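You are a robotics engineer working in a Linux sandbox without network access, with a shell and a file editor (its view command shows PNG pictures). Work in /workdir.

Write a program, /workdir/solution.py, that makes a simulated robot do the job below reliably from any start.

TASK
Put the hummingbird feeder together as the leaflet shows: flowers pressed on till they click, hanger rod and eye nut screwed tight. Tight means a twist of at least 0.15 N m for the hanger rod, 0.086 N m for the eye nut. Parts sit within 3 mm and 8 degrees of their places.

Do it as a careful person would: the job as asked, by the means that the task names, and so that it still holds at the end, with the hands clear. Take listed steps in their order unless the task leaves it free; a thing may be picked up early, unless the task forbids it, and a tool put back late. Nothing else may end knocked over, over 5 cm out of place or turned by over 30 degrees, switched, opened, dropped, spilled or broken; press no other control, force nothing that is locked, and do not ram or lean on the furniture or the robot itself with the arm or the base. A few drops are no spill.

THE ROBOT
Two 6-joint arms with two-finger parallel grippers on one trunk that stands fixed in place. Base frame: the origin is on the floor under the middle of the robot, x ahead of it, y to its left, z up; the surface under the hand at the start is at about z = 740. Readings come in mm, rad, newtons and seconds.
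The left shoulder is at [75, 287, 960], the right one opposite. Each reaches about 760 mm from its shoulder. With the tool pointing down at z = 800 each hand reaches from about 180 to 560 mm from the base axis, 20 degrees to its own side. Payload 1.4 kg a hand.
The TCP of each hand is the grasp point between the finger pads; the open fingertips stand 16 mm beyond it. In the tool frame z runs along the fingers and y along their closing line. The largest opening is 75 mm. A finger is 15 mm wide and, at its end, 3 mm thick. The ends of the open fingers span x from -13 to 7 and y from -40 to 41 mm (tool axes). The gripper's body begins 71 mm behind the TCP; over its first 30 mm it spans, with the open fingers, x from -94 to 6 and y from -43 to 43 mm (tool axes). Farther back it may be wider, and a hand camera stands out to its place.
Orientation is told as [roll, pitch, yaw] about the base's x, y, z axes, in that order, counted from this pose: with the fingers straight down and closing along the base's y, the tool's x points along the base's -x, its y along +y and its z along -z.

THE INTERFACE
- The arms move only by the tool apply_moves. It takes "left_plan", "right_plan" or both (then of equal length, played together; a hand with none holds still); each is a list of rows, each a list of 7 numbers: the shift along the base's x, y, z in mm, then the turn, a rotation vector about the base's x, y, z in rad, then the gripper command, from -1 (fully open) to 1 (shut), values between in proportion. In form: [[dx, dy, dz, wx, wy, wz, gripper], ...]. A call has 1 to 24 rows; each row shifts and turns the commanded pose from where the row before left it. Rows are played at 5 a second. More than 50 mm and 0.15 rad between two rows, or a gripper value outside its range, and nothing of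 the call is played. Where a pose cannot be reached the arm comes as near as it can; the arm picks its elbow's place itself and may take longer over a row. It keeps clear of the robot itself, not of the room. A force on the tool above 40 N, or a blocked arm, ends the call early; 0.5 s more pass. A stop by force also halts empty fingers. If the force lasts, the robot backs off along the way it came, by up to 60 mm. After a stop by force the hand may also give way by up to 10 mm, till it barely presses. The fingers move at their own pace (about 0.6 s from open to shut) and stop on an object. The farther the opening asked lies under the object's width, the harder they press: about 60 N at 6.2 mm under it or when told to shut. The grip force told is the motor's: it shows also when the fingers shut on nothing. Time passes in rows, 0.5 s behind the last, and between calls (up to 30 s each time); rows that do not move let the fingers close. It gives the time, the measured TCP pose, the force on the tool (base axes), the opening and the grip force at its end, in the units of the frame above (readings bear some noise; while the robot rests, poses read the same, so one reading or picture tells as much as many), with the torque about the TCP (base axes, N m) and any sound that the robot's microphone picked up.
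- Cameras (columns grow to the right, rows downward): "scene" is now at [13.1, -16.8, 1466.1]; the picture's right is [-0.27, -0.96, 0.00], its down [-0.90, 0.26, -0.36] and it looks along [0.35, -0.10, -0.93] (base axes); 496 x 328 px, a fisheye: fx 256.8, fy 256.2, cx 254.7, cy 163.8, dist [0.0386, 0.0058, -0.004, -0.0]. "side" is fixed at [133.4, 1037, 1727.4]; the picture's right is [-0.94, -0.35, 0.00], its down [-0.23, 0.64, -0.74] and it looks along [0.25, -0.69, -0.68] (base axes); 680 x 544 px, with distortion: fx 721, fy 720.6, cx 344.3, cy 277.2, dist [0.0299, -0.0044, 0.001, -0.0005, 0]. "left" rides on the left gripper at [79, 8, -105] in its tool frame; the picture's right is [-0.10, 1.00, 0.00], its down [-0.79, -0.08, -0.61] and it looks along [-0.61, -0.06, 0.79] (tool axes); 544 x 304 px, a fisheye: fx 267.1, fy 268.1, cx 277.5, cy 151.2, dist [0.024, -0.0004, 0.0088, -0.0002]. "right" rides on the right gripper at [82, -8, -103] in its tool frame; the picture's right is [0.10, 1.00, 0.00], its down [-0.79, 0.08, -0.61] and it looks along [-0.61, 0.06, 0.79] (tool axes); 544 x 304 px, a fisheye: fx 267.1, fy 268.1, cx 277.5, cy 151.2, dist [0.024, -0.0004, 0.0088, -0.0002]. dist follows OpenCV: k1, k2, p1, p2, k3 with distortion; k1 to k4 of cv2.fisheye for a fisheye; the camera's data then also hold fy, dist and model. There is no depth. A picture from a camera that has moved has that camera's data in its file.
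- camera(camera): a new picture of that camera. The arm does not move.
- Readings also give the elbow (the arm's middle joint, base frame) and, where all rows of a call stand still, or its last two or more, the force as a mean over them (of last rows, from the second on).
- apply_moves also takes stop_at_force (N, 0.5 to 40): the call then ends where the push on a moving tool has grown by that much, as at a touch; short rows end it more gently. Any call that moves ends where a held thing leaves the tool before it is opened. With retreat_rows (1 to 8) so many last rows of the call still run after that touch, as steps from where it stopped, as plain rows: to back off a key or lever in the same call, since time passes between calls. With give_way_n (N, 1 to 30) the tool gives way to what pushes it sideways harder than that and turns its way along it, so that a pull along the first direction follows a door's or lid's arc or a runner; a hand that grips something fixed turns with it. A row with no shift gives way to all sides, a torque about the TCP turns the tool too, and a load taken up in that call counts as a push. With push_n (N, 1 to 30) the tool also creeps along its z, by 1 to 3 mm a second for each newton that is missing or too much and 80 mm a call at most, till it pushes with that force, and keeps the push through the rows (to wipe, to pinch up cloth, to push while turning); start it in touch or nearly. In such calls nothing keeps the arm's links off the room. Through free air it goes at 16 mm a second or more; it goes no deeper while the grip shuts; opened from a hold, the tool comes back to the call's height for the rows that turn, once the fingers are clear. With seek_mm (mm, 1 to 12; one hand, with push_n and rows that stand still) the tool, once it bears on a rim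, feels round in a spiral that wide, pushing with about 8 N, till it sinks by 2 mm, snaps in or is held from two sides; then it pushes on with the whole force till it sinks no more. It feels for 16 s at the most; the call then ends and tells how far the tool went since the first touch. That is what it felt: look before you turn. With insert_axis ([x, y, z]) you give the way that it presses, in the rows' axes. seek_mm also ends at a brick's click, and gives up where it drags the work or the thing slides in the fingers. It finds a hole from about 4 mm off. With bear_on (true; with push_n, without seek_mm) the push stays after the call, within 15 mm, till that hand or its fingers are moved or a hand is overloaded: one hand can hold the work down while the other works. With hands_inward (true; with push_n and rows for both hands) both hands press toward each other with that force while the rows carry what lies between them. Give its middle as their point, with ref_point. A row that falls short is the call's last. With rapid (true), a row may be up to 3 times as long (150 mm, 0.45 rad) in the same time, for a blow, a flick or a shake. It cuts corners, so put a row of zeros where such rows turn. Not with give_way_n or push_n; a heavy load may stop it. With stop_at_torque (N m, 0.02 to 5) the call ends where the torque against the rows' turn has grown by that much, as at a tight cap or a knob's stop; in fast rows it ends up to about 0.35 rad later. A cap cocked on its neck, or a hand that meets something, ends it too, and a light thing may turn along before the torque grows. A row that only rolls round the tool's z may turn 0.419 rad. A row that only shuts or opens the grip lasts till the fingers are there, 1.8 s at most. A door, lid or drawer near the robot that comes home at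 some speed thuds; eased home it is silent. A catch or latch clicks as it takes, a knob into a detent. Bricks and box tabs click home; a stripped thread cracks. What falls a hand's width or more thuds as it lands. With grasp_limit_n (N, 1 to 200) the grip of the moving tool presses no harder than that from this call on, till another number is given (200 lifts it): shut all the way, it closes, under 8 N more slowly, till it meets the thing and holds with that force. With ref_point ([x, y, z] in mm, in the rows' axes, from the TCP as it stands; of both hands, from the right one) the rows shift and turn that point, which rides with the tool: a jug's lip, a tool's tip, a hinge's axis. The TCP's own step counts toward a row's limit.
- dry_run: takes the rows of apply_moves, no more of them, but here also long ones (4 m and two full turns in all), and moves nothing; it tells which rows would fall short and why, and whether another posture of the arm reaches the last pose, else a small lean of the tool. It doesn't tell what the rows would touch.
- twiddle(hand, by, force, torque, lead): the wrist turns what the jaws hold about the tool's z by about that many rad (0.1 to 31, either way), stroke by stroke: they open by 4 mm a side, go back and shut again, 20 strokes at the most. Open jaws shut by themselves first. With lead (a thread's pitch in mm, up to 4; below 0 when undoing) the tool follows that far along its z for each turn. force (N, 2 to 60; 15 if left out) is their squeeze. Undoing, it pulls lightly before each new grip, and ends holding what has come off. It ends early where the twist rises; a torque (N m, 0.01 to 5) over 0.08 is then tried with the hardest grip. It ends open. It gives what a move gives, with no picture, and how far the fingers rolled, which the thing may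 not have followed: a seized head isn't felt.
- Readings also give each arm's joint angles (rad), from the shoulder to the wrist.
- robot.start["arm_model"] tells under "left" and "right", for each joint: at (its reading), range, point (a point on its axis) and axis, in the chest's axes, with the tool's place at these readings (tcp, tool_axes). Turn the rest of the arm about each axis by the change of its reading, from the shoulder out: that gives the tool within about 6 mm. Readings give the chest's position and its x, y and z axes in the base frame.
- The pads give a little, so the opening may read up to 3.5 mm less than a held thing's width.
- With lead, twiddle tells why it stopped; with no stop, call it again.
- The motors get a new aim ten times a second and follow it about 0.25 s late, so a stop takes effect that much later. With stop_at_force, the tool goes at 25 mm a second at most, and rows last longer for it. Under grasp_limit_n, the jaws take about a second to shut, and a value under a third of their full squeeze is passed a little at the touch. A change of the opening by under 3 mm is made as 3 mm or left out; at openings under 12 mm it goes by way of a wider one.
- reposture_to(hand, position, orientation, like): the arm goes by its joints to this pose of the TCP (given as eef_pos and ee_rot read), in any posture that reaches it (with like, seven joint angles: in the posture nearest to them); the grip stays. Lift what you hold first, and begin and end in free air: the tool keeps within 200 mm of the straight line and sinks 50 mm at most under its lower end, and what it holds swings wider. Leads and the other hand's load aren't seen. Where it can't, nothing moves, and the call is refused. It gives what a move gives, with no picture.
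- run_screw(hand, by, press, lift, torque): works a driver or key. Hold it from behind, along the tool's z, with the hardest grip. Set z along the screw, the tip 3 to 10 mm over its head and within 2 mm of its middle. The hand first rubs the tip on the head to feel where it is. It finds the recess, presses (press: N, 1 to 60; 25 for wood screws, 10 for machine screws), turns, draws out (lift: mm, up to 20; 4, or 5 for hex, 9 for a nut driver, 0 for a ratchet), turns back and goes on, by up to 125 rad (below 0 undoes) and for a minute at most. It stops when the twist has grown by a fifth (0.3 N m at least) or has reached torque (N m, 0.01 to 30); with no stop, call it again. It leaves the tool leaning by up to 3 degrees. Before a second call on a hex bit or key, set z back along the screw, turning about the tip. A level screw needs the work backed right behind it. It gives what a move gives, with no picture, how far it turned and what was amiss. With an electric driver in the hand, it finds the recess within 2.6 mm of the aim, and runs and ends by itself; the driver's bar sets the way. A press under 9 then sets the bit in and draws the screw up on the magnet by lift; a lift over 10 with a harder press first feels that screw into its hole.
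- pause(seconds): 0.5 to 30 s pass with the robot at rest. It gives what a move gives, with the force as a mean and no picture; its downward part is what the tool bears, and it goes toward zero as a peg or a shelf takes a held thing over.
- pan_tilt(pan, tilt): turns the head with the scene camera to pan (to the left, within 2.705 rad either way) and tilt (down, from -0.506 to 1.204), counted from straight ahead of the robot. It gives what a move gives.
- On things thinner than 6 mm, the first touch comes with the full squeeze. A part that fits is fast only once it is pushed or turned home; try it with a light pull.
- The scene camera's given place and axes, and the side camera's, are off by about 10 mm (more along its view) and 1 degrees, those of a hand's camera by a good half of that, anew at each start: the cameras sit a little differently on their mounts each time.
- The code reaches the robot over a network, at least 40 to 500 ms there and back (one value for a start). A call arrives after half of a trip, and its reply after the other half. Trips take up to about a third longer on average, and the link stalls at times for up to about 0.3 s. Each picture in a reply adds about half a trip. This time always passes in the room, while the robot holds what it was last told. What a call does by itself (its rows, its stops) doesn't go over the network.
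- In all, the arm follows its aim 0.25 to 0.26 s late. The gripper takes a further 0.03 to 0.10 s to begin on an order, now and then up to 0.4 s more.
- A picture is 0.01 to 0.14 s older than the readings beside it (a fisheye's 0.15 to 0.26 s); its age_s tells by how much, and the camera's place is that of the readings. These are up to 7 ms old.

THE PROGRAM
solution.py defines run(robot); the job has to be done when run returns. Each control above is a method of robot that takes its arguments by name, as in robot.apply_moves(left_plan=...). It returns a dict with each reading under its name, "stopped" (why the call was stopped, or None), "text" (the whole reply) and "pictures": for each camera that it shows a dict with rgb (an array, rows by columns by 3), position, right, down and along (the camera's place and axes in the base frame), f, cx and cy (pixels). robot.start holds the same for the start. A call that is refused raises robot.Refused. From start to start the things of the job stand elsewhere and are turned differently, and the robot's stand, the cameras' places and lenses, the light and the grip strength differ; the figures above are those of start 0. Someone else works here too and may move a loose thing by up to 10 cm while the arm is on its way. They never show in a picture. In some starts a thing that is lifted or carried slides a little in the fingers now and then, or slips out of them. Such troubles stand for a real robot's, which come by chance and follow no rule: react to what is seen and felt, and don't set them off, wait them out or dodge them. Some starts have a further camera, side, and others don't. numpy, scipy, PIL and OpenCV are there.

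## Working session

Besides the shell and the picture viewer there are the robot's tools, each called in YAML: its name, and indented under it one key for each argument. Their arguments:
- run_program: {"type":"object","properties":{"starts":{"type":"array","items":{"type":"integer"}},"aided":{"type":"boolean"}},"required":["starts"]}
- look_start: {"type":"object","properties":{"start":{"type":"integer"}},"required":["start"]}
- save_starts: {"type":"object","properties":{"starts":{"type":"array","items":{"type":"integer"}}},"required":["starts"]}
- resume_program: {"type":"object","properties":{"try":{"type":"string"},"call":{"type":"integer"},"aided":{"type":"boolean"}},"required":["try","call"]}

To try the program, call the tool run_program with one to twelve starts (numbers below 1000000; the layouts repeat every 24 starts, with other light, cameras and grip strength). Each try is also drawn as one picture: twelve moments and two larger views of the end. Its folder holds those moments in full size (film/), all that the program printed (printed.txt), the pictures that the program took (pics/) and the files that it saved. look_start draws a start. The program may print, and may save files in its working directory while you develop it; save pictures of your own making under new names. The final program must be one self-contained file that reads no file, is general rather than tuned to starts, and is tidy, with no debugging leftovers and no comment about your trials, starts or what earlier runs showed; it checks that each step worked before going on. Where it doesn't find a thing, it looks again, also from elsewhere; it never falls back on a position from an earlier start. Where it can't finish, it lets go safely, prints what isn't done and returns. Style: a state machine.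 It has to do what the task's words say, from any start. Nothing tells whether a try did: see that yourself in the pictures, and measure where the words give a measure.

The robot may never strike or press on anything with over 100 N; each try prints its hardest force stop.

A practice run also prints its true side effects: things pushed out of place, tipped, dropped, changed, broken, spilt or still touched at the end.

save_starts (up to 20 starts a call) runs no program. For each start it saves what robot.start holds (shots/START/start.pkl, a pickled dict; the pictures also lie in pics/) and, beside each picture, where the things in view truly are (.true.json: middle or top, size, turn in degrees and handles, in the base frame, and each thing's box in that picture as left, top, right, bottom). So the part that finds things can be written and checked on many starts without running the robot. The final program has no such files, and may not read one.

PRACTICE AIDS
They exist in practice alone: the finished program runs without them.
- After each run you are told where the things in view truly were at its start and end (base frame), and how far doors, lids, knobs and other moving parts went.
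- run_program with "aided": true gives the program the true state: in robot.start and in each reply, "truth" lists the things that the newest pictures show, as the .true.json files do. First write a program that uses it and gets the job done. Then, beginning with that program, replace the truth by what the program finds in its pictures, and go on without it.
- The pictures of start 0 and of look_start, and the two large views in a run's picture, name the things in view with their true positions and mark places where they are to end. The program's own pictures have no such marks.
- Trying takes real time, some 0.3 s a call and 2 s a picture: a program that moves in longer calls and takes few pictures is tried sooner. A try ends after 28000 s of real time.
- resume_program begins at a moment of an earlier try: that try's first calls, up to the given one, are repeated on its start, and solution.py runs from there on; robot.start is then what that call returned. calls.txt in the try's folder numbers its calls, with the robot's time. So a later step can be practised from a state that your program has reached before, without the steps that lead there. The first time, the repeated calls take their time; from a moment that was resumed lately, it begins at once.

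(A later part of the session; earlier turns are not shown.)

```bash
cd /workdir; cat src/p4_world.py; cat src/p5_sight.py
```

```text
# ---------------------------------------------------------------- the filter

class Chain:
    """How an arm truly lies against its readings: its values are a part of the filter's state."""

    ZERO, SAG, LASH, BASE, MOUNT, PLAY = (slice(first, first + 6) for first in range(0, 36, 6))
    DRIFT, SIZE = slice(36, 39), 39
    MEAN = np.r_[0, 0.02, 0, 0, 0, 0, 0, 0, 0, 0.003, 0.003, 0, -0.002, 0, 0, 0, -0.0015, -0.0013,
                 0, 0, 2.5, 0, -0.02, 0, np.zeros(15)]
    SPREAD = np.r_[[0.035] * 6, 0, 0, 0, 0.0015, 0.0015, 0.002, [0.0008] * 6, 7, 7, 6, 0.01, 0.012, 0.01,
                   [6] * 3, [0.007] * 3, 0.001, 0.001, 0.001, 0.0015, 0.0015, 0.002, [0.4] * 3]

    def __init__(self, side, q, first):
        self.side, self.q, self.slot = side, q, slice(first, first + self.SIZE)
        self.x = self.MEAN.copy()
        self.heading = np.zeros(6)

    def load(self, q):
        """To which side of its slack the hand's weight pulls each joint."""
        T, J = forward(self.side, q)
        return np.tanh(-0.015 * (lever(T[:3, :3] @ [-34, 0, -115]) @ J)[2] / 0.05)

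    def offsets(self, q):
        x = self.x
        return x[self.ZERO] + x[self.SAG] * self.load(q) + x[self.LASH] * self.heading + x[self.PLAY]

    def base(self):
        foot = pose(t=arm_base(self.side))
        return shifted(nudged(foot, self.x[self.BASE]), self.x[self.DRIFT]) @ inv(foot)

    def mount(self):
        return nudged(nominal_mount(self.side), self.x[self.MOUNT])

    def tool(self, q=None, exact=True):
        q = self.q if q is None else q
        return self.base() @ forward(self.side, q + (self.offsets(q) if exact else self.x[self.ZERO]))[0]

    def joints(self, T, exact=True):
        """The readings at which the tool truly has this pose."""
        q = inverse(self.side, inv(self.base()) @ T)
        if not exact or np.isnan(q).any():
            return q - self.x[self.ZERO]
        return q - self.offsets(q - self.x[self.ZERO])

    def reach(self, T):
        """The readings for this pose or, where the arm is too short for it, for the tool leaning outward a little."""
        across = unit(np.cross(T[:3, 3] - arm_base(self.side), UP))
        for angle in np.arange(0, 0.5, 0.01):
            q = self.joints(pose(rotation(angle * across) @ T[:3, :3], T[:3, 3]))
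            if slack(q) > -0.015:
                return q
        raise Trouble(f"the {self.side} arm can't reach there")

    def drift(self):
        """How far the hand may be off its reckoned place; the most when the arm is stretched."""
        return self.SPREAD[self.DRIFT] + 25 * max(0, 0.85 - self.q[2]) ** 2

    def sensitivity(self):
        """The tool's step for a change of each value."""
        T, J = forward(self.side, self.q + self.offsets(self.q))
        return np.hstack([J, J * self.load(self.q), J * self.heading, lever(T[:3, 3] - arm_base(self.side)),
                          np.zeros((6, 6)), J, np.eye(6, 3)])


class World:
    """The estimate of the arms, the cameras and the parts, with one covariance over all of them."""

    HEAD = slice(2 * Chain.SIZE, 2 * Chain.SIZE + 6)

    def __init__(self, start):
        self.chains = {side: Chain(side, joints_read(side, start), k * Chain.SIZE) for k, side in enumerate(SIDES)}
        self.head = np.zeros(6)
        self.block = None
        first = self.HEAD.stop
        self.bodies = [Body(kind, slice(first + 6 * k, first + 6 * k + 6)) for k, kind in enumerate(KIT)]
        self.P = np.diag(np.r_[Chain.SPREAD, Chain.SPREAD, 9, 9, 15, [0.015] * 3, np.zeros(6 * len(KIT))] ** 2)

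    def known(self):
        return [body for body in self.bodies if not body.lost]

    def built(self):
        return [body for body in self.bodies if body.fitted and not body.hand]

    def held(self):
        return next((body for body in self.bodies if body.hand), None)

    def pose(self, body):
        return self.chains[body.hand].tool() @ body.T if body.hand else body.T

    def rows(self, slot, block):
        S = np.zeros((6, len(self.P)))
        S[:, slot] = block
        return S

    def tool_frame(self, side):
        """A frame is a pose together with its step, in base axes, for a change of the state."""
        chain = self.chains[side]
        return chain.tool(), self.rows(chain.slot, chain.sensitivity())

    def carried_frame(self, side, T, slot):
        tool, S = self.tool_frame(side)
        R = tool[:3, :3]
        return tool @ T, lever(R @ T[:3, 3]) @ S + self.rows(slot, both(R))

    def body_frame(self, body):
        if body.hand:
            return self.carried_frame(body.hand, body.T, body.slot)
        return body.T, self.rows(body.slot, np.eye(6))

    def mount_slot(self, side):
        first = self.chains[side].slot.start
        return slice(first + Chain.MOUNT.start, first + Chain.MOUNT.stop)

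    def camera_frame(self, view):
        if view.name in SIDES:
            return self.carried_frame(view.name, self.chains[view.name].mount(), self.mount_slot(view.name))
        return view.told @ nudged(pose(), self.head), self.rows(self.HEAD, both(view.told[:3, :3]))

    @staticmethod
    def relative(frame, other):
        """The other frame as seen from the first."""
        (A, SA), (B, SB) = frame, other
        return inv(A) @ B, both(A[:3, :3].T) @ (SB - lever(B[:3, 3] - A[:3, 3]) @ SA)

    def absorb(self, H, info, pull):
        """Takes in evidence, in information form, on the step H times the state's change."""
        PH = self.P @ H.T
        gain = PH @ np.linalg.inv(np.eye(len(H)) + info @ H @ PH)
        change = gain @ pull
        self.P -= gain @ info @ PH.T
        self.P = (self.P + self.P.T) / 2
        for chain in self.chains.values():
            chain.x += change[chain.slot]
        self.head += change[self.HEAD]
        for body in self.bodies:
            if body.T is not None:
                body.T = nudged(body.T, change[body.slot])

    def absorb_fit(self, H, fit, doubt=None):
        """Takes in a fitted outline. The doubt is added to the state's only if the fit calls for it."""
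        bend = 0.3 * (norm(fit.step[:3]) / 20 + norm(fit.step[3:]) / 0.1) ** 2
        floor = np.diag(np.r_[[0.05 + bend] * 3, [0.002 + bend / 100] * 3] ** 2)
        damping = np.linalg.inv(np.eye(6) + fit.info @ floor)
        info, pull = damping @ fit.info, damping @ fit.pull
        if doubt is not None:
            narrow = H @ self.P @ H.T
            gains = [pull @ C @ np.linalg.solve(np.eye(6) + info @ C, pull)
                     for C in (narrow, narrow + H @ doubt @ (H @ doubt).T)]
            if gains[1] - gains[0] > 14:
                self.blur(doubt)
        self.absorb(H, info, pull)

    def require(self, H, step, spread):
        """Takes in that H times the state's change is this step."""
        info = np.diag(np.broadcast_to(spread, len(H)) ** -2.0)
        self.absorb(H, info, info @ step)

    def follow(self, side, q):
        """Notes new joint readings; the farther a joint went, the less is known of its play."""
        chain = self.chains[side]
        moved = q - chain.q
        chain.q = q
        chain.heading = np.clip(chain.heading + moved * (abs(moved) > 0.0008) / 0.003, -1, 1)
        travel = abs(moved) + 0.1 * abs(moved).max()
        keep, spread = np.ones(Chain.SIZE), np.r_[Chain.SPREAD[:Chain.DRIFT.start], chain.drift()]
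        keep[Chain.PLAY], keep[Chain.DRIFT] = np.exp(-travel / 0.15), math.exp(-travel.max() / 0.3)
        chain.x *= keep
        self.P[chain.slot] *= keep[:, None]
        self.P[:, chain.slot] *= keep
        self.P[chain.slot, chain.slot] += np.diag((1 - keep ** 2) * spread ** 2)

    def doubt(self, bodies, spread, pivot=None, axes=np.eye(3)):
        """The change of the state for steps of this spread that the bodies make together about a pivot."""
        G = np.zeros((len(self.P), 6))
        pivot = bodies[0].T[:3, 3] if pivot is None else pivot
        for body in bodies:
            G[body.slot] = lever(body.T[:3, 3] - pivot) @ both(axes) * spread
        return G

    def hand_doubt(self, name):
        """The change of the state if the hand that bears this camera is off its reckoned place."""
        G = np.zeros((len(self.P), 3))
        if name in SIDES:
            G[self.chains[name].slot][Chain.DRIFT] = np.diag(self.chains[name].drift() / 2)
        return G

    def blur(self, doubt):
        self.P += doubt @ doubt.T

    def renew(self, body, T, H):
        """Gives a body a new pose whose error is H times the state's error."""
        self.P[body.slot] = H @ self.P
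        self.P[:, body.slot] = self.P @ H.T
        body.T = T

    def place(self, body, T, spread):
        self.renew(body, T, np.zeros((6, len(self.P))))
        body.hand, body.lost = None, False
        self.blur(self.doubt([body], spread))

    def attach(self, body, side):
        if body.socketed and self.block is not None:
            self.block[:2, 3] = body.T[:2, 3]
        self.renew(body, *self.relative(self.tool_frame(side), self.body_frame(body)))
        body.hand, body.lost, body.socketed, body.tumbled = side, False, False, False

    def detach(self, body):
        self.renew(body, *self.body_frame(body))
        body.hand = None


# ---------------------------------------------------------------- finding and following the parts

GRID = 4.0
PLANE = np.stack(np.meshgrid(np.arange(-120, 1000, GRID), np.arange(-880, 880, GRID), indexing="ij"), -1)
WITHIN_REACH = ((np.hypot(PLANE[..., 0] - 60, abs(PLANE[..., 1]) - 300) < 840)
                & ((PLANE[..., 0] > 195) | (abs(PLANE[..., 1]) > 460)))
RESTING = np.array([1, 1, 0, 0, 0, 0])
FIRM = np.array([0, 0, 0.1, 0.002, 0.002, 0])
SPIN = np.array([0, 0, 0, 0, 0, 1])
SLIDE = np.array([2, 0.3, 3, 0.02, 0.1, 0.03])
GOOD_FIT = 0.5


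def table_map(view, camera, image, height):
    """An image seen from straight above, for what lies at this height over the table; 0 where it is hidden."""
    uv = view.project(act(inv(camera), np.dstack([PLANE, np.full(PLANE.shape[:2], TABLE_Z + height)])))
    return sample(image, uv) * view.shows(uv)


def from_above(camera, spot):
    """Whether a camera looks down on a spot steeply enough to tell how far off it is."""
    return unit(camera[:3, 3] - [*spot, TABLE_Z])[2] > 0.45


def mean_over(image, mask):
    return cv2.filter2D(np.float32(image), -1, np.float32(mask) / mask.sum(), borderType=cv2.BORDER_CONSTANT)


def offsets(extent):
    steps = np.arange(-int(extent / GRID), int(extent / GRID) + 1) * GRID
    return np.stack(np.meshgrid(steps, steps, indexing="ij"), -1)


def band(inner, outer):
    distance = np.linalg.norm(offsets(outer), axis=-1)
    return (distance >= inner) & (distance <= outer)


class Sight:
    """Turns pictures into knowledge of the world."""

    def __init__(self, world):
        self.world = world
        self.disproved = []
        self.table_colour = dict.fromkeys(("scene", *SIDES), np.log([103.0, 148.0, 147.0]))

    def view(self, name, picture, opening=None):
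        view = View(picture, self.table_colour[name])
        view.name, self.table_colour[name] = name, view.table_colour
        if name not in SIDES:
            view.told = pose(np.array([picture[axis] for axis in ("right", "down", "along")]).T, picture["position"])
            self.world.P[World.HEAD, World.HEAD] += np.diag([1.0] * 3 + [0.002 ** 2] * 3)
        elif opening is not None:
            hide_hand(view, inv(self.world.chains[name].mount()), opening)
        return view

    def locate_camera(self, view, opening):
        """Finds the camera's place on the hand from the empty fingers."""
        world, side = self.world, view.name
        still = np.zeros((6, len(world.P)))
        mount = world.chains[side].mount(), world.rows(world.mount_slot(side), np.eye(6))
        T, H = world.relative(mount, (pose(), still))
        fit = Fit(view, lambda now: finger_outline(view, now, opening), T, H @ world.P @ H.T)
        if fit.score > GOOD_FIT:
            world.absorb(H, fit.info, fit.pull)
        return fit.score > GOOD_FIT

    def around(self, camera, body, T):
        """The solids of the other things that may overlap this part in the picture."""
        centre, solids = act(T, body.kind.middle), []
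        if self.world.block is not None and not body.socketed:
            solids.append((BLOCK, inv(camera) @ self.world.block))
        for other in self.world.known():
            M = inv(camera) @ self.world.pose(other)
            middle = act(M, other.kind.middle)
            room = body.kind.span / norm(centre) + other.kind.span / norm(middle)
            apart = other is not body and not (other.buried and body.extras)
            if apart and norm(unit(middle) - unit(centre)) < 1.3 * room:
                solids += placed(other.shape(norm(middle) < 330), M)
        return solids

    def fit(self, view, camera, body, T, covariance):
        distance = norm(act(T, body.kind.middle))
        spacing = max(2 * distance / view.focal[0], body.kind.radius / 14)
        shape, others = body.shape(distance < 330 or body.kind is not FLOWER), self.around(camera, body, T)
        return Fit(view, lambda now: outline(view, shape, now, others, spacing), T, covariance)

    def observe(self, view, body, doubt=None):
        """Fits a part near where it is expected, with this further doubt, and learns from it if it is there.

        Returns True if it is, False if it is plainly not, and None if the picture can't tell.
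        """
        world = self.world
        camera = world.camera_frame(view)
        T, H = world.relative(camera, world.body_frame(body))
        further = np.zeros((6, 6)) if doubt is None else H @ doubt
        fit = self.fit(view, camera[0], body, T, H @ world.P @ H.T + further @ further.T)
        distance = norm(act(T, body.kind.middle))
        plain = distance < 330 and fit.count > 25
        if fit.score < GOOD_FIT or fit.surprise > 5.5:
            return False if plain else None
        world.absorb_fit(H, fit, doubt)
        body.sure |= plain and from_above(camera[0], world.pose(body)[:2, 3])
        if body.turn_matters and not body.turn_known and distance < (230 if body.kind is FLOWER else 380):
            self.find_turn(view, body)
        return True

    def find_turn(self, view, body):
        """Tries all turns of a part's spokes, pegs or petals against the picture."""
        kind, camera = body.kind, self.world.camera_frame(view)[0]
        T = inv(camera) @ self.world.pose(body)
        pixel = norm(T[:3, 3]) / view.focal[0]
        count = int(kind.period * 0.75 * kind.radius / (1.6 * pixel)) + 3
        angles = (np.arange(count) - count // 2) * kind.period / count
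        details = [lathe for lathe in kind.full + body.extras if norm(lathe.T[:2, 3]) > 1]
        others = self.around(camera, body, T) + placed([lathe for lathe in kind.full if lathe not in details], T)
        scores = np.zeros(count)
        for k, angle in enumerate(angles):
            turned = T @ pose(rot_z(angle))
            line = outline(view, details, turned, others, 2.5 * pixel)
            if len(line.points) > 15:
                offset, clear = find_edges(view, line, view.project(act(turned, line.points)), 1.6)
                scores[k] = np.mean(clear * np.exp(-0.5 * offset ** 2))
        if scores.max() > max(0.1, 1.6 * np.median(scores)):
            body.T = body.T @ pose(rot_z(angles[scores.argmax()]))
            body.turn_known = True
            self.world.blur(self.world.doubt([body], SPIN * kind.period / count, axes=body.T[:3, :3]))
            self.observe(view, body)

    def track(self, view, first=()):
        """Follows the given parts and the loose ones that are near enough; returns those that were seen."""
        world = self.world
        eye = inv(world.camera_frame(view)[0])
        sizes = {}
        for body in world.known():
            middle = act(eye @ world.pose(body), body.kind.middle)
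            size = view.focal[0] * body.kind.span / norm(middle)
            inside = (abs(view.project(middle) - view.size / 2) < view.size / 2 + size).all()
            if inside and (body in first or not body.fitted and (size > 11 or view.name not in SIDES)):
                sizes[body] = size * (1 + body.sure) * (1 + 2 * (body in first))
        near = sorted(sizes, key=sizes.get, reverse=True)
        seen = [body for body in near if self.follow(view, body)]
        built = [body for body in near if body in world.built()]
        if not set(built) & set(seen) and any(self.follow_feeder(view, body, 9) for body in built):
            seen += [body for body in built if self.follow(view, body)]
        return seen

    def follow_feeder(self, view, body, spread):
        """Finds a fitted part again though all that is built may have been pushed about so far."""
        return self.observe(view, body, self.world.doubt(self.world.built(), spread * (RESTING + 0.01 * SPIN)))

    def follow(self, view, body):
        """Finds a part again though it may have slid in the fingers or been pushed; a loose one may get lost."""
        world = self.world
        if body.hand:
            return any(self.observe(view, body, world.doubt([body], spread * SLIDE, np.zeros(3))) for spread in (1, 3))
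        if body.fitted:
            return self.follow_feeder(view, body, 1)
        lying, near = abs(body.T[2, 2]) < 0.5, norm(world.camera_frame(view)[0][:3, 3] - body.T[:3, 3]) < 330
        if (lying or body.tumbled) and near and not body.sure:
            body.lost = True
            self.search(view, [body], body.tumbled)
            body.lost = False
        for spread in (1, 9):
            pushed = world.doubt([body], spread * (RESTING + SPIN * (0.03 if lying else 0.01)))
            seen = self.observe(view, body, np.hstack([pushed, world.hand_doubt(view.name)]))
            if seen is not False:
                return seen
            body.turn_known = body.kind is NUT
        self.give_up(body)
        return False

    def give_up(self, body):
        """Notes that a loose part is not where it was thought to be."""
        body.lost = True
        if not body.sure:
            self.disproved.append(act(body.T, body.kind.middle)[:2])

    def seeds(self, view, camera, body):
        """Places on the table, within the arms' reach, that have this part's colour and size."""
        kind = body.kind
        height = 12 if kind.radius < 30 else min(20, 0.6 * kind.height)
        own, wood, ground = (table_map(view, camera, image, height) for image in (
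            view.colour[kind.colour], view.colour[WOOD], view.colour[TABLE] + view.glare * (kind.colour != WHITE)))
        patch = band(66, 96) if kind is RING else band(0, 0.9 * min(kind.radius, 13 if kind is NUT else 99))
        rim = band(1.2 * kind.radius + 4, 1.2 * kind.radius + 24)
        match = (mean_over(own, patch) - 0.6 * mean_over(own, rim)) * (mean_over(ground + wood, rim) > 0.35)
        if kind.colour in (YELLOW, BRASS):
            on_wood = mean_over(wood, band(12, 24))
            match *= (on_wood > 0.25) if body.socketed else (on_wood < 0.25) & (mean_over(wood, patch) < 0.12)
        match *= WITHIN_REACH
        peaks = (match > 0.12) & (match == cv2.dilate(match, np.uint8(band(0, max(22, kind.radius)))))
        return PLANE[peaks][np.argsort(-match[peaks])[:10]]

    def guess(self, view, camera, body, spot, rest, turn):
        """The score and pose of a part if it lies in this way at about this spot."""
        kind, eye = body.kind, inv(camera)
        tilt, height = kind.rests[rest]
        R = rot_z(turn) @ rot_x(tilt)
        core = R @ UP * 12
        T = eye @ pose(R, [spot[0] - core[0], spot[1] - core[1], TABLE_Z + height + 5 * body.socketed])
        H = self.world.camera_frame(view)[1][2]
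        G = both(eye[:3, :3]) @ lever(-core) * [5, 5, 0.5 + math.sqrt(H @ self.world.P @ H), 0.01, 0.01, 0.2]
        fit = self.fit(view, camera, body, T, G @ G.T)
        T = nudged(T, fit.step)
        covered, brightness = overlap(view, body.shape(), T, self.around(camera, body, T), kind)
        score = (fit.score * min(1, fit.count / 14) + covered) / 2
        if kind is FLOWER:
            score *= np.clip(1.15 + 2 * brightness, 0.55, 1)
        seen = camera @ T
        R = rot_z(rotvec(seen[:3, :3] @ R.T)[2]) @ R
        return score, pose(R, [*seen[:2, 3], TABLE_Z + height + 5 * body.socketed]), rest

    def options(self, view, camera, body, any_rest):
        """The likely poses of a lost part in the picture, each with its score."""
        kind = body.kind
        body.turn_known = kind is NUT
        ways = [(rest, k * PI / 6) for rest in (range(len(kind.rests)) if any_rest else [body.rest])
                for k in range(12 if kind.on_side(rest) else 6 if kind is NUT else 1)]
        for spot in self.seeds(view, camera, body):
            near = norm(camera[:3, 3] - [*spot, TABLE_Z]) < 380
            disproved = not near and any(norm(spot - other) < 25 for other in self.disproved)
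            if from_above(camera, spot) and not disproved and not self.taken(camera, spot, kind):
                score, T, rest = max((self.guess(view, camera, body, spot, *way) for way in ways), key=lambda g: g[0])
                if score > (0.6 if kind is GUARD else 0.5 if near or kind.colour != BRASS else 0.33):
                    yield score, T, rest, kind

    def search(self, view, bodies, any_rest=False):
        """Looks all over the picture for lost parts, the least mistakable first; returns those that were found."""
        found = []
        for kinds in ((DISH,), (RING, COVER, GUARD, MOAT), (ROD,), (FLOWER, NUT)):
            camera = self.world.camera_frame(view)[0]
            wanted = {body.kind: body for body in bodies if body.kind in kinds}.values()
            options = [option for body in wanted for option in self.options(view, camera, body, any_rest)]
            for _, T, rest, kind in sorted(options, key=lambda option: -option[0]):
                body = next((b for b in bodies if b.kind is kind and b.lost), None)
                if body and not self.taken(camera, act(T, kind.middle)[:2], kind):
                    self.adopt(view, body, T, rest)
                    body.tumbled |= any_rest and len(kind.rests) > 1
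                    found.append(body)
        return found

    def adopt(self, view, body, T, rest):
        world = self.world
        world.place(body, T, 25 * RESTING + FIRM)
        body.rest, body.sure, body.turn_known = rest, False, body.kind is NUT
        if abs(T[2, 2]) < 0.5 or body.kind is NUT:
            world.blur(world.doubt([body], [0, 0, 0.3, 0.01, 0.01, 0.2]))
            world.blur(world.doubt([body], 0.1 * SPIN, axes=T[:3, :3]))
        seen, H = world.relative(world.camera_frame(view), world.body_frame(body))
        world.require(skew(unit(seen[:3, 3])) @ H[:3], np.zeros(3), norm(seen[:3, 3]) / view.focal[0])
        self.observe(view, body)

    def taken(self, camera, spot, kind):
        """Whether a known part stands at this spot or covers it in the picture."""
        sight_line = np.linspace([*spot, TABLE_Z + 12], camera[:3, 3], 200)
        for other in self.world.known():
            T = self.world.pose(other)
            gap = norm(act(T, other.kind.middle)[:2] - spot)
            if not other.hand and gap < max(22, 0.8 * min(kind.radius, other.kind.radius) + 0.5 * other.kind.radius):
                return True
            if other.kind.colour in (kind.colour, BRASS) and other.kind.distance(act(inv(T), sight_line)).min() < 4:
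                return True
        return False
```

```bash
cd /workdir; sed -n 1,330p src/p9_job.py
```

```text
# ---------------------------------------------------------------- the job

PARKED = (-1.15, 250, 1000)
SURVEY = ((-0.35, 250, 950, 0, 0, -0.5), (0.15, 380, 930, 0.15, 0.3, 0.4), (0.75, 280, 950, 0, -0.2, -0.3),
          (0.65, 420, 900, 0, 0.1, 0.5))
SWEEP = [(swing, radius, 940, tilt) for radius, tilt in ((260, 0), (430, 0.15))
         for swing in (0.9, 0.3, -0.3, -0.9, -1.5)[::1 if tilt else -1]]
HEAD_VIEWS = ((0.4, 1.0), (-0.4, 1.0), (1.1, 1.1), (-1.1, 1.1))
SEARCH = [(None, way) for way in HEAD_VIEWS] + [(side, where) for side in reversed(SIDES) for where in SWEEP]
SQUEEZE, HARDEST = 40, 200
MISSES = np.mgrid[-5:5.01:0.25, -5:5.01:0.25].reshape(2, -1).T
TRIES_PER_STEP = 32
DETOUR, RISKY = 1.5, 1.2


class Thread:
    """A thread of a length in rad, with the twists that have been read while screwing it.

    The twist to be read when it is tight allows for the wrist's friction. It is had only if the hand pushes down
    hard enough, since nothing but the table holds the dish.
    """

    def __init__(self, length, twist, push):
        self.length, self.twist, self.tight_push = length, twist, push
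        self.turned, self.strokes, self.twists = 0.0, 0, []

    def seated(self):
        return max(self.twists[-3:], default=0) > 0.16

    def tight(self):
        return sum(twist >= self.twist for twist in self.twists[-6:]) >= 2

    def push(self):
        slipping = sum(0.16 < twist < self.twist for twist in self.twists[-12:])
        return min(self.tight_push + 1.5 * slipping, 28) if self.seated() else 10


class Step:
    """One step of the leaflet.

    The part goes on the part of an earlier step. Above that part's origin it meets its pin at the entry height, if it
    is no farther off than the capture, sinks to the loose height, and is pressed or screwed down to the seat height.
    """

    def __init__(self, body, on=None, heights=(0, 0, 0), capture=1.1, guides=(), offset=(0, 0), thread=None):
        self.body, self.support, self.level = body, on and on.body, on.level + on.seat if on else TABLE_Z
        self.entry, self.loose, self.seat = heights
        self.capture, self.guides, self.offset, self.thread = capture, guides, np.array([*offset[:2], 0.0]), thread
        self.clear = 14 + (self.entry if body.kind is FLOWER or not on else on.body.kind.height)
        self.pushes = (10, 16, 22, 28) if body.kind is FLOWER else (3,)
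        self.done = False
        self.tries = 0

    def place(self, height):
        return act(self.support.T, self.offset) + height * UP


def leaflet(bodies):
    dish, ring, cover, *flowers, rod, guard, moat, nut = bodies
    base = Step(dish)
    lid = Step(cover, base, (73, 35.8, 35.8), guides=(dish, ring))
    hanger = Step(rod, base, (73, 67.5, 59.8), guides=(cover,), thread=Thread(37, 0.28, 19))
    pegs = circle(PEG_CIRCLE, 5)
    return [base, Step(ring, base, (35.6, 23.7, 23.7), 2.2, (dish,)), lid,
            *(Step(flower, lid, (14.6, 9.5, 8), 0.9, (cover,), peg) for flower, peg in zip(flowers, pegs)),
            hanger, Step(guard, hanger, (90, 36.8, 36.8), guides=(rod, cover)),
            Step(moat, hanger, (105, 70.8, 70.8), guides=(guard, rod)),
            Step(nut, hanger, (105, 100, 94), guides=(guard, moat, rod), thread=Thread(37, 0.21, 12))]


class Job:
    """The state machine: each state does its work and returns the next state."""

    def __init__(self, robot):
        self.rig = Rig(robot)
        self.world, self.sight, self.arms = self.rig.world, self.rig.sight, self.rig.arms
        self.steps = leaflet(self.world.bodies)
        self.step, self.dish = self.steps[0], self.steps[0].body
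        self.room = self.planner = self.arm = self.body = self.grasp = self.rest = self.up = self.draws = None
        self.astray = False
        self.search = iter(SEARCH)

    def run(self):
        state = self.survey
        while state:
            try:
                state = state()
            except (Trouble, self.rig.robot.Refused) as trouble:
                print(f"Trouble: {trouble}.")
                self.step.tries += 1
                if self.step.tries < TRIES_PER_STEP + 6:
                    state = self.recover
                else:
                    state = self.let_go if self.world.held() else None
        left = [step.body.kind.name for step in self.steps if not step.done]
        print("Not done: " + ", ".join(left) + "." if left else "The feeder is put together.")

    # ------------------------------------------------------------ states

    def survey(self):
        """Finds the parts from the head, then lets each hand's camera calibrate its arm on them."""
        for side, arm in self.arms.items():
            arm.reposture(stance(side, *PARKED))
        views = [self.look_from_head(*way) for way in HEAD_VIEWS[:2]]
        self.room = Room(self.world, views)
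        for side in reversed(SIDES):
            arm, located = self.use(side), 0
            for where in SURVEY:
                self.go(stance(side, *where))
                for span in (19, FULL_OPENING) * (located < 2):
                    arm.set_fingers(span)
                    located += self.sight.locate_camera(self.rig.picture(side, masked=False), arm.opening)
                self.look()
        self.room = Room(self.world, views)
        self.planner = Planner(self.world, self.room)
        return self.choose

    def choose(self):
        """Decides what comes next."""
        step = next((step for step in self.steps if not step.done), None)
        if step is None or step.tries > TRIES_PER_STEP:
            return self.finish
        self.step, self.body, self.grasp = step, step.body, None
        step.tries += 1
        if self.astray:
            return self.find_feeder
        if step.body is self.dish:
            return self.find if self.dish.lost else self.make_room
        if step.body.fitted:
            return self.regrip
        if step.body.kind is FLOWER:
            self.take_nearest_flower()
        if self.body.lost:
            return self.find
        return self.prepare([None, 0] if self.body.rest == 0 else [next_rest(self.body), self.body.rest])

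    def make_room(self):
        """Clears a place that both hands can work at and stands the dish there."""
        planner = self.planner
        if planner.site is None:
            planner.choose_site(self.dish)
        for body in self.world.known():
            if body is not self.dish and not body.fitted and planner.spare(body, planner.site) < 0:
                self.body = body
                return self.prepare([body.rest])
        if norm(self.dish.T[:2, 3] - planner.site) > 15:
            return self.prepare([0])
        self.dish.fitted = self.step.done = True
        return self.choose

    def find(self):
        """Goes on with the search for a lost part: from the head, then with each hand's camera from all round.

        If that is in vain, it may have been taken for another part that has only been seen from afar.
        """
        for side, where in self.search:
            if self.use(side):
                self.arm.span = FULL_OPENING
                self.go(stance(side, *where))
                self.look(any_rest=True)
            else:
                self.look_from_head(*where, any_rest=True)
            if not self.body.lost:
                return self.choose
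        self.search = iter(SEARCH)
        for other in self.world.known():
            if not other.sure:
                self.look_closely(other, any_rest=True)
            if not self.body.lost:
                return self.choose
        self.sight.disproved.clear()
        self.body.socketed = self.body.kind is ROD and not self.body.socketed
        raise Trouble(f"the {self.body.kind.name} is nowhere to be seen")

    def find_feeder(self):
        """Looks from the head for what has been built so far; room has to be made round it anew."""
        self.use(None)
        for way in HEAD_VIEWS:
            view = self.look_from_head(*way)
            for body in reversed(self.world.known()):
                if body.fitted and body.kind.radius > 60 and self.sight.follow_feeder(view, body, 40):
                    self.astray = self.steps[0].done = False
                    self.dish.fitted = len(self.world.built()) > 1
                    self.planner.site = self.dish.T[:2, 3].copy() if self.dish.fitted else None
                    return self.choose
        raise Trouble("the feeder is nowhere to be seen")

    def inspect(self):
        """Takes a near look at a part that has only been seen from afar."""
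        self.look_closely(self.body)
        return self.choose

    def tow(self):
        """Draws a part that is too far off for a grasp toward the arm, with the shut fingertips bearing on it."""
        body, grasp, arm = self.body, self.grasp, self.use(self.grasp.side)
        arm.span = grasp.opening
        self.go_to(grasp.hover(body.T))
        self.sighted(body)
        self.approach(body)
        arm.glide(grasp.tool(body.T), pace=0.12, free=False)
        self.look(body)
        arm.settle(grasp.tool(body.T), grasp.hold.in_tool, np.diag([1.5, 1.5, 2, 0.03, 0.03, 0.05]), tries=3)
        arm.dip(grasp.hold.in_tool, 14)
        start = arm.tool()
        for draw in self.draws:
            arm.glide(shifted(start, draw), pace=0.1, force=-3 * UP)
        drawn = (arm.tool() - start)[:3, 3] * [1, 1, 0]
        self.world.place(body, shifted(body.T, drawn), 9 * RESTING + FIRM + 0.1 * SPIN)
        body.sure = False
        self.raise_by(40)
        return self.inspect

    def pick(self):
        """Grasps a part that lies on the table and lifts it."""
        body, arm, lay = self.body, self.use(self.grasp.side), self.body.rest
        for _ in range(4):
            arm.span = self.grasp.opening
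            self.go_to(self.grasp.hover(body.T))
            self.sighted(body)
            grasp = self.planner.grasp(body, [arm.side], self.rest, like=self.grasp)
            if grasp is None or body.rest != lay:
                return self.choose
            self.grasp = grasp
            off = difference(grasp.hover(body.T), arm.tool())
            if norm(off[:3]) < 14 and norm(off[3:]) < 0.12 and arm.span == grasp.opening:
                break
        else:
            raise Trouble(f"the {body.kind.name} is not where it seems")
        self.approach(body)
        hold = grasp.hold
        short = -5 * arm.dip_way(hold.in_tool)[0] * hold.low
        arm.glide(shifted(grasp.tool(body.T), short + way_out(grasp.R)), pace=0.12, free=False)
        self.look(body)
        arm.settle(shifted(grasp.tool(body.T), short), hold.in_tool, np.diag([1, 1, 0.8, 0.02, 0.02, 0.04]), tries=4)
        if hold.low:
            arm.dip(hold.in_tool, 11)
        lift = 52 if body.socketed else 28
        self.close_on(body)
        self.up = arm.tool()[2, :3]
        self.raise_by(lift)
        self.sighted(body)
        return self.fit if self.rest is None else self.set_down

    def set_down(self):
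        """Sets the held part down where, and so that, it can be taken better."""
        body, arm, world = self.body, self.arm, self.world
        stays_on_side = body.kind.on_side(body.rest) and self.rest == body.rest

        def up():
            return self.up if stays_on_side else rest_up(body.kind, self.rest, body.T[:3, :3])

        def goal(height):
            resting = self.planner.resting(body, up())
            return pose(rot_z(rotvec(R @ resting[:3, :3].T)[2]), [*spot, height]) @ resting

        fitters = self.fitters()
        taker = arm.side if arm.side in fitters else fitters[0]
        spot, R = self.planner.berth(body, up(), self.rest, self.grasp.opening, taker,
                                     self.planner.site if body is self.dish else None)
        self.go_to(goal(24))
        self.look(body)
        arm.glide(goal(4))
        arm.settle(goal(4), body.T[:3, 3], np.diag([4, 4, 2, 0.02, 0.02, 0.1]), tries=2)
        if arm.tool()[2, 3] > goal(12)[2, 3]:
            self.planner.shunned.append([*spot, TABLE_Z])
            raise Trouble(f"something is in the way of the {body.kind.name}")
        arm.glide(goal(-2.5), pace=0.06, free=False)
        self.release()
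        tilt, height = body.kind.rests[self.rest]
        R = body.T[:3, :3]
        level = math.cos(tilt) * UP + math.sin(tilt) * unit(R[:, 2] * [1, 1, 0])
        world.place(body, pose(turn_onto(R[:, 2], level) @ R, [*body.T[:2, 3], TABLE_Z + height]),
                    3 * RESTING + FIRM + 0.05 * SPIN)
        body.rest, body.sure = self.rest, self.rest == 0
        self.withdraw(body)
        return self.choose

    def fit(self):
        """Brings the held part over its pin and lowers it there, feeling round for the pin if it misses."""
        step, body, arm = self.step, self.body, self.arm
        R = self.planner.fitting_turn(step, arm.side, body.T, [step.place(step.clear), step.place(step.seat)],
                                      self.grasp.opening, [body])
        if R is None:
            raise Trouble(f"the {body.kind.name} can't be fitted as it is held")
        aside = R[:2, 1] * (body.kind.radius + 25) * (body.kind in (COVER, GUARD))
        aside *= np.sign(aside @ (arm.tool()[:2, 3] - step.place(0)[:2]))
        self.rig.clicked = False
        for spread in (0.9, 1.8):
            self.go_to(self.upright(R, step.clear, aside))
            step.support.turn_known = False
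            self.sighted(body, *step.guides)
            arm.glide(self.upright(R, step.clear))
            if self.feel_for_pin(R, spread):
                if step.thread:
                    step.thread.turned = 0.0
                return self.screw if step.thread else self.press if body.kind is FLOWER else self.leave
            arm.glide(self.upright(R, step.clear), pace=0.12, free=False)
        raise Trouble(f"the {body.kind.name} does not go on")

    def press(self):
        """Presses the held part down: gently, or if it is a flower ever harder till it clicks."""
        arm, q = self.arm, self.arm.q
        way = unit(self.dish.T[:3, 3] - 300 * UP - self.step.place(0))
        for force in self.step.pushes:
            if not self.rig.clicked:
                arm.push(q, force * way)
        arm.push(arm.q, np.zeros(3))
        if self.body.kind is FLOWER and not self.rig.clicked:
            self.body.fitted = False
            raise Trouble("the flower does not click")
        return self.leave

    def screw(self):
        """Makes one stroke with the held rod or nut, in short strides once it is on its seat."""
        step, arm, thread = self.step, self.arm, self.step.thread
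        start = self.upright(arm.tool()[:3, :3], self.over_support()[2])
        room = min(PI if self.body.kind is NUT else 3.6, SIDES[arm.side] * arm.q[5] + 1.9)
        axis, angle = step.place(0), 0.0
        while angle < room - 0.05 and not thread.tight():
            stride = min(0.12 if thread.seated() else room / 4, room - angle)
            arm.swivel(start, axis, -angle, -angle - stride, force=-thread.push() * UP)
            angle += stride
            thread.twists.append(arm.twist())
        thread.turned += angle
        thread.strokes += 1
        arm.push(arm.q, np.zeros(3))
        self.world.blur(self.world.doubt(self.world.built(), (6 if thread.seated() else 0.7) * RESTING))
        self.release(wide=True)
```

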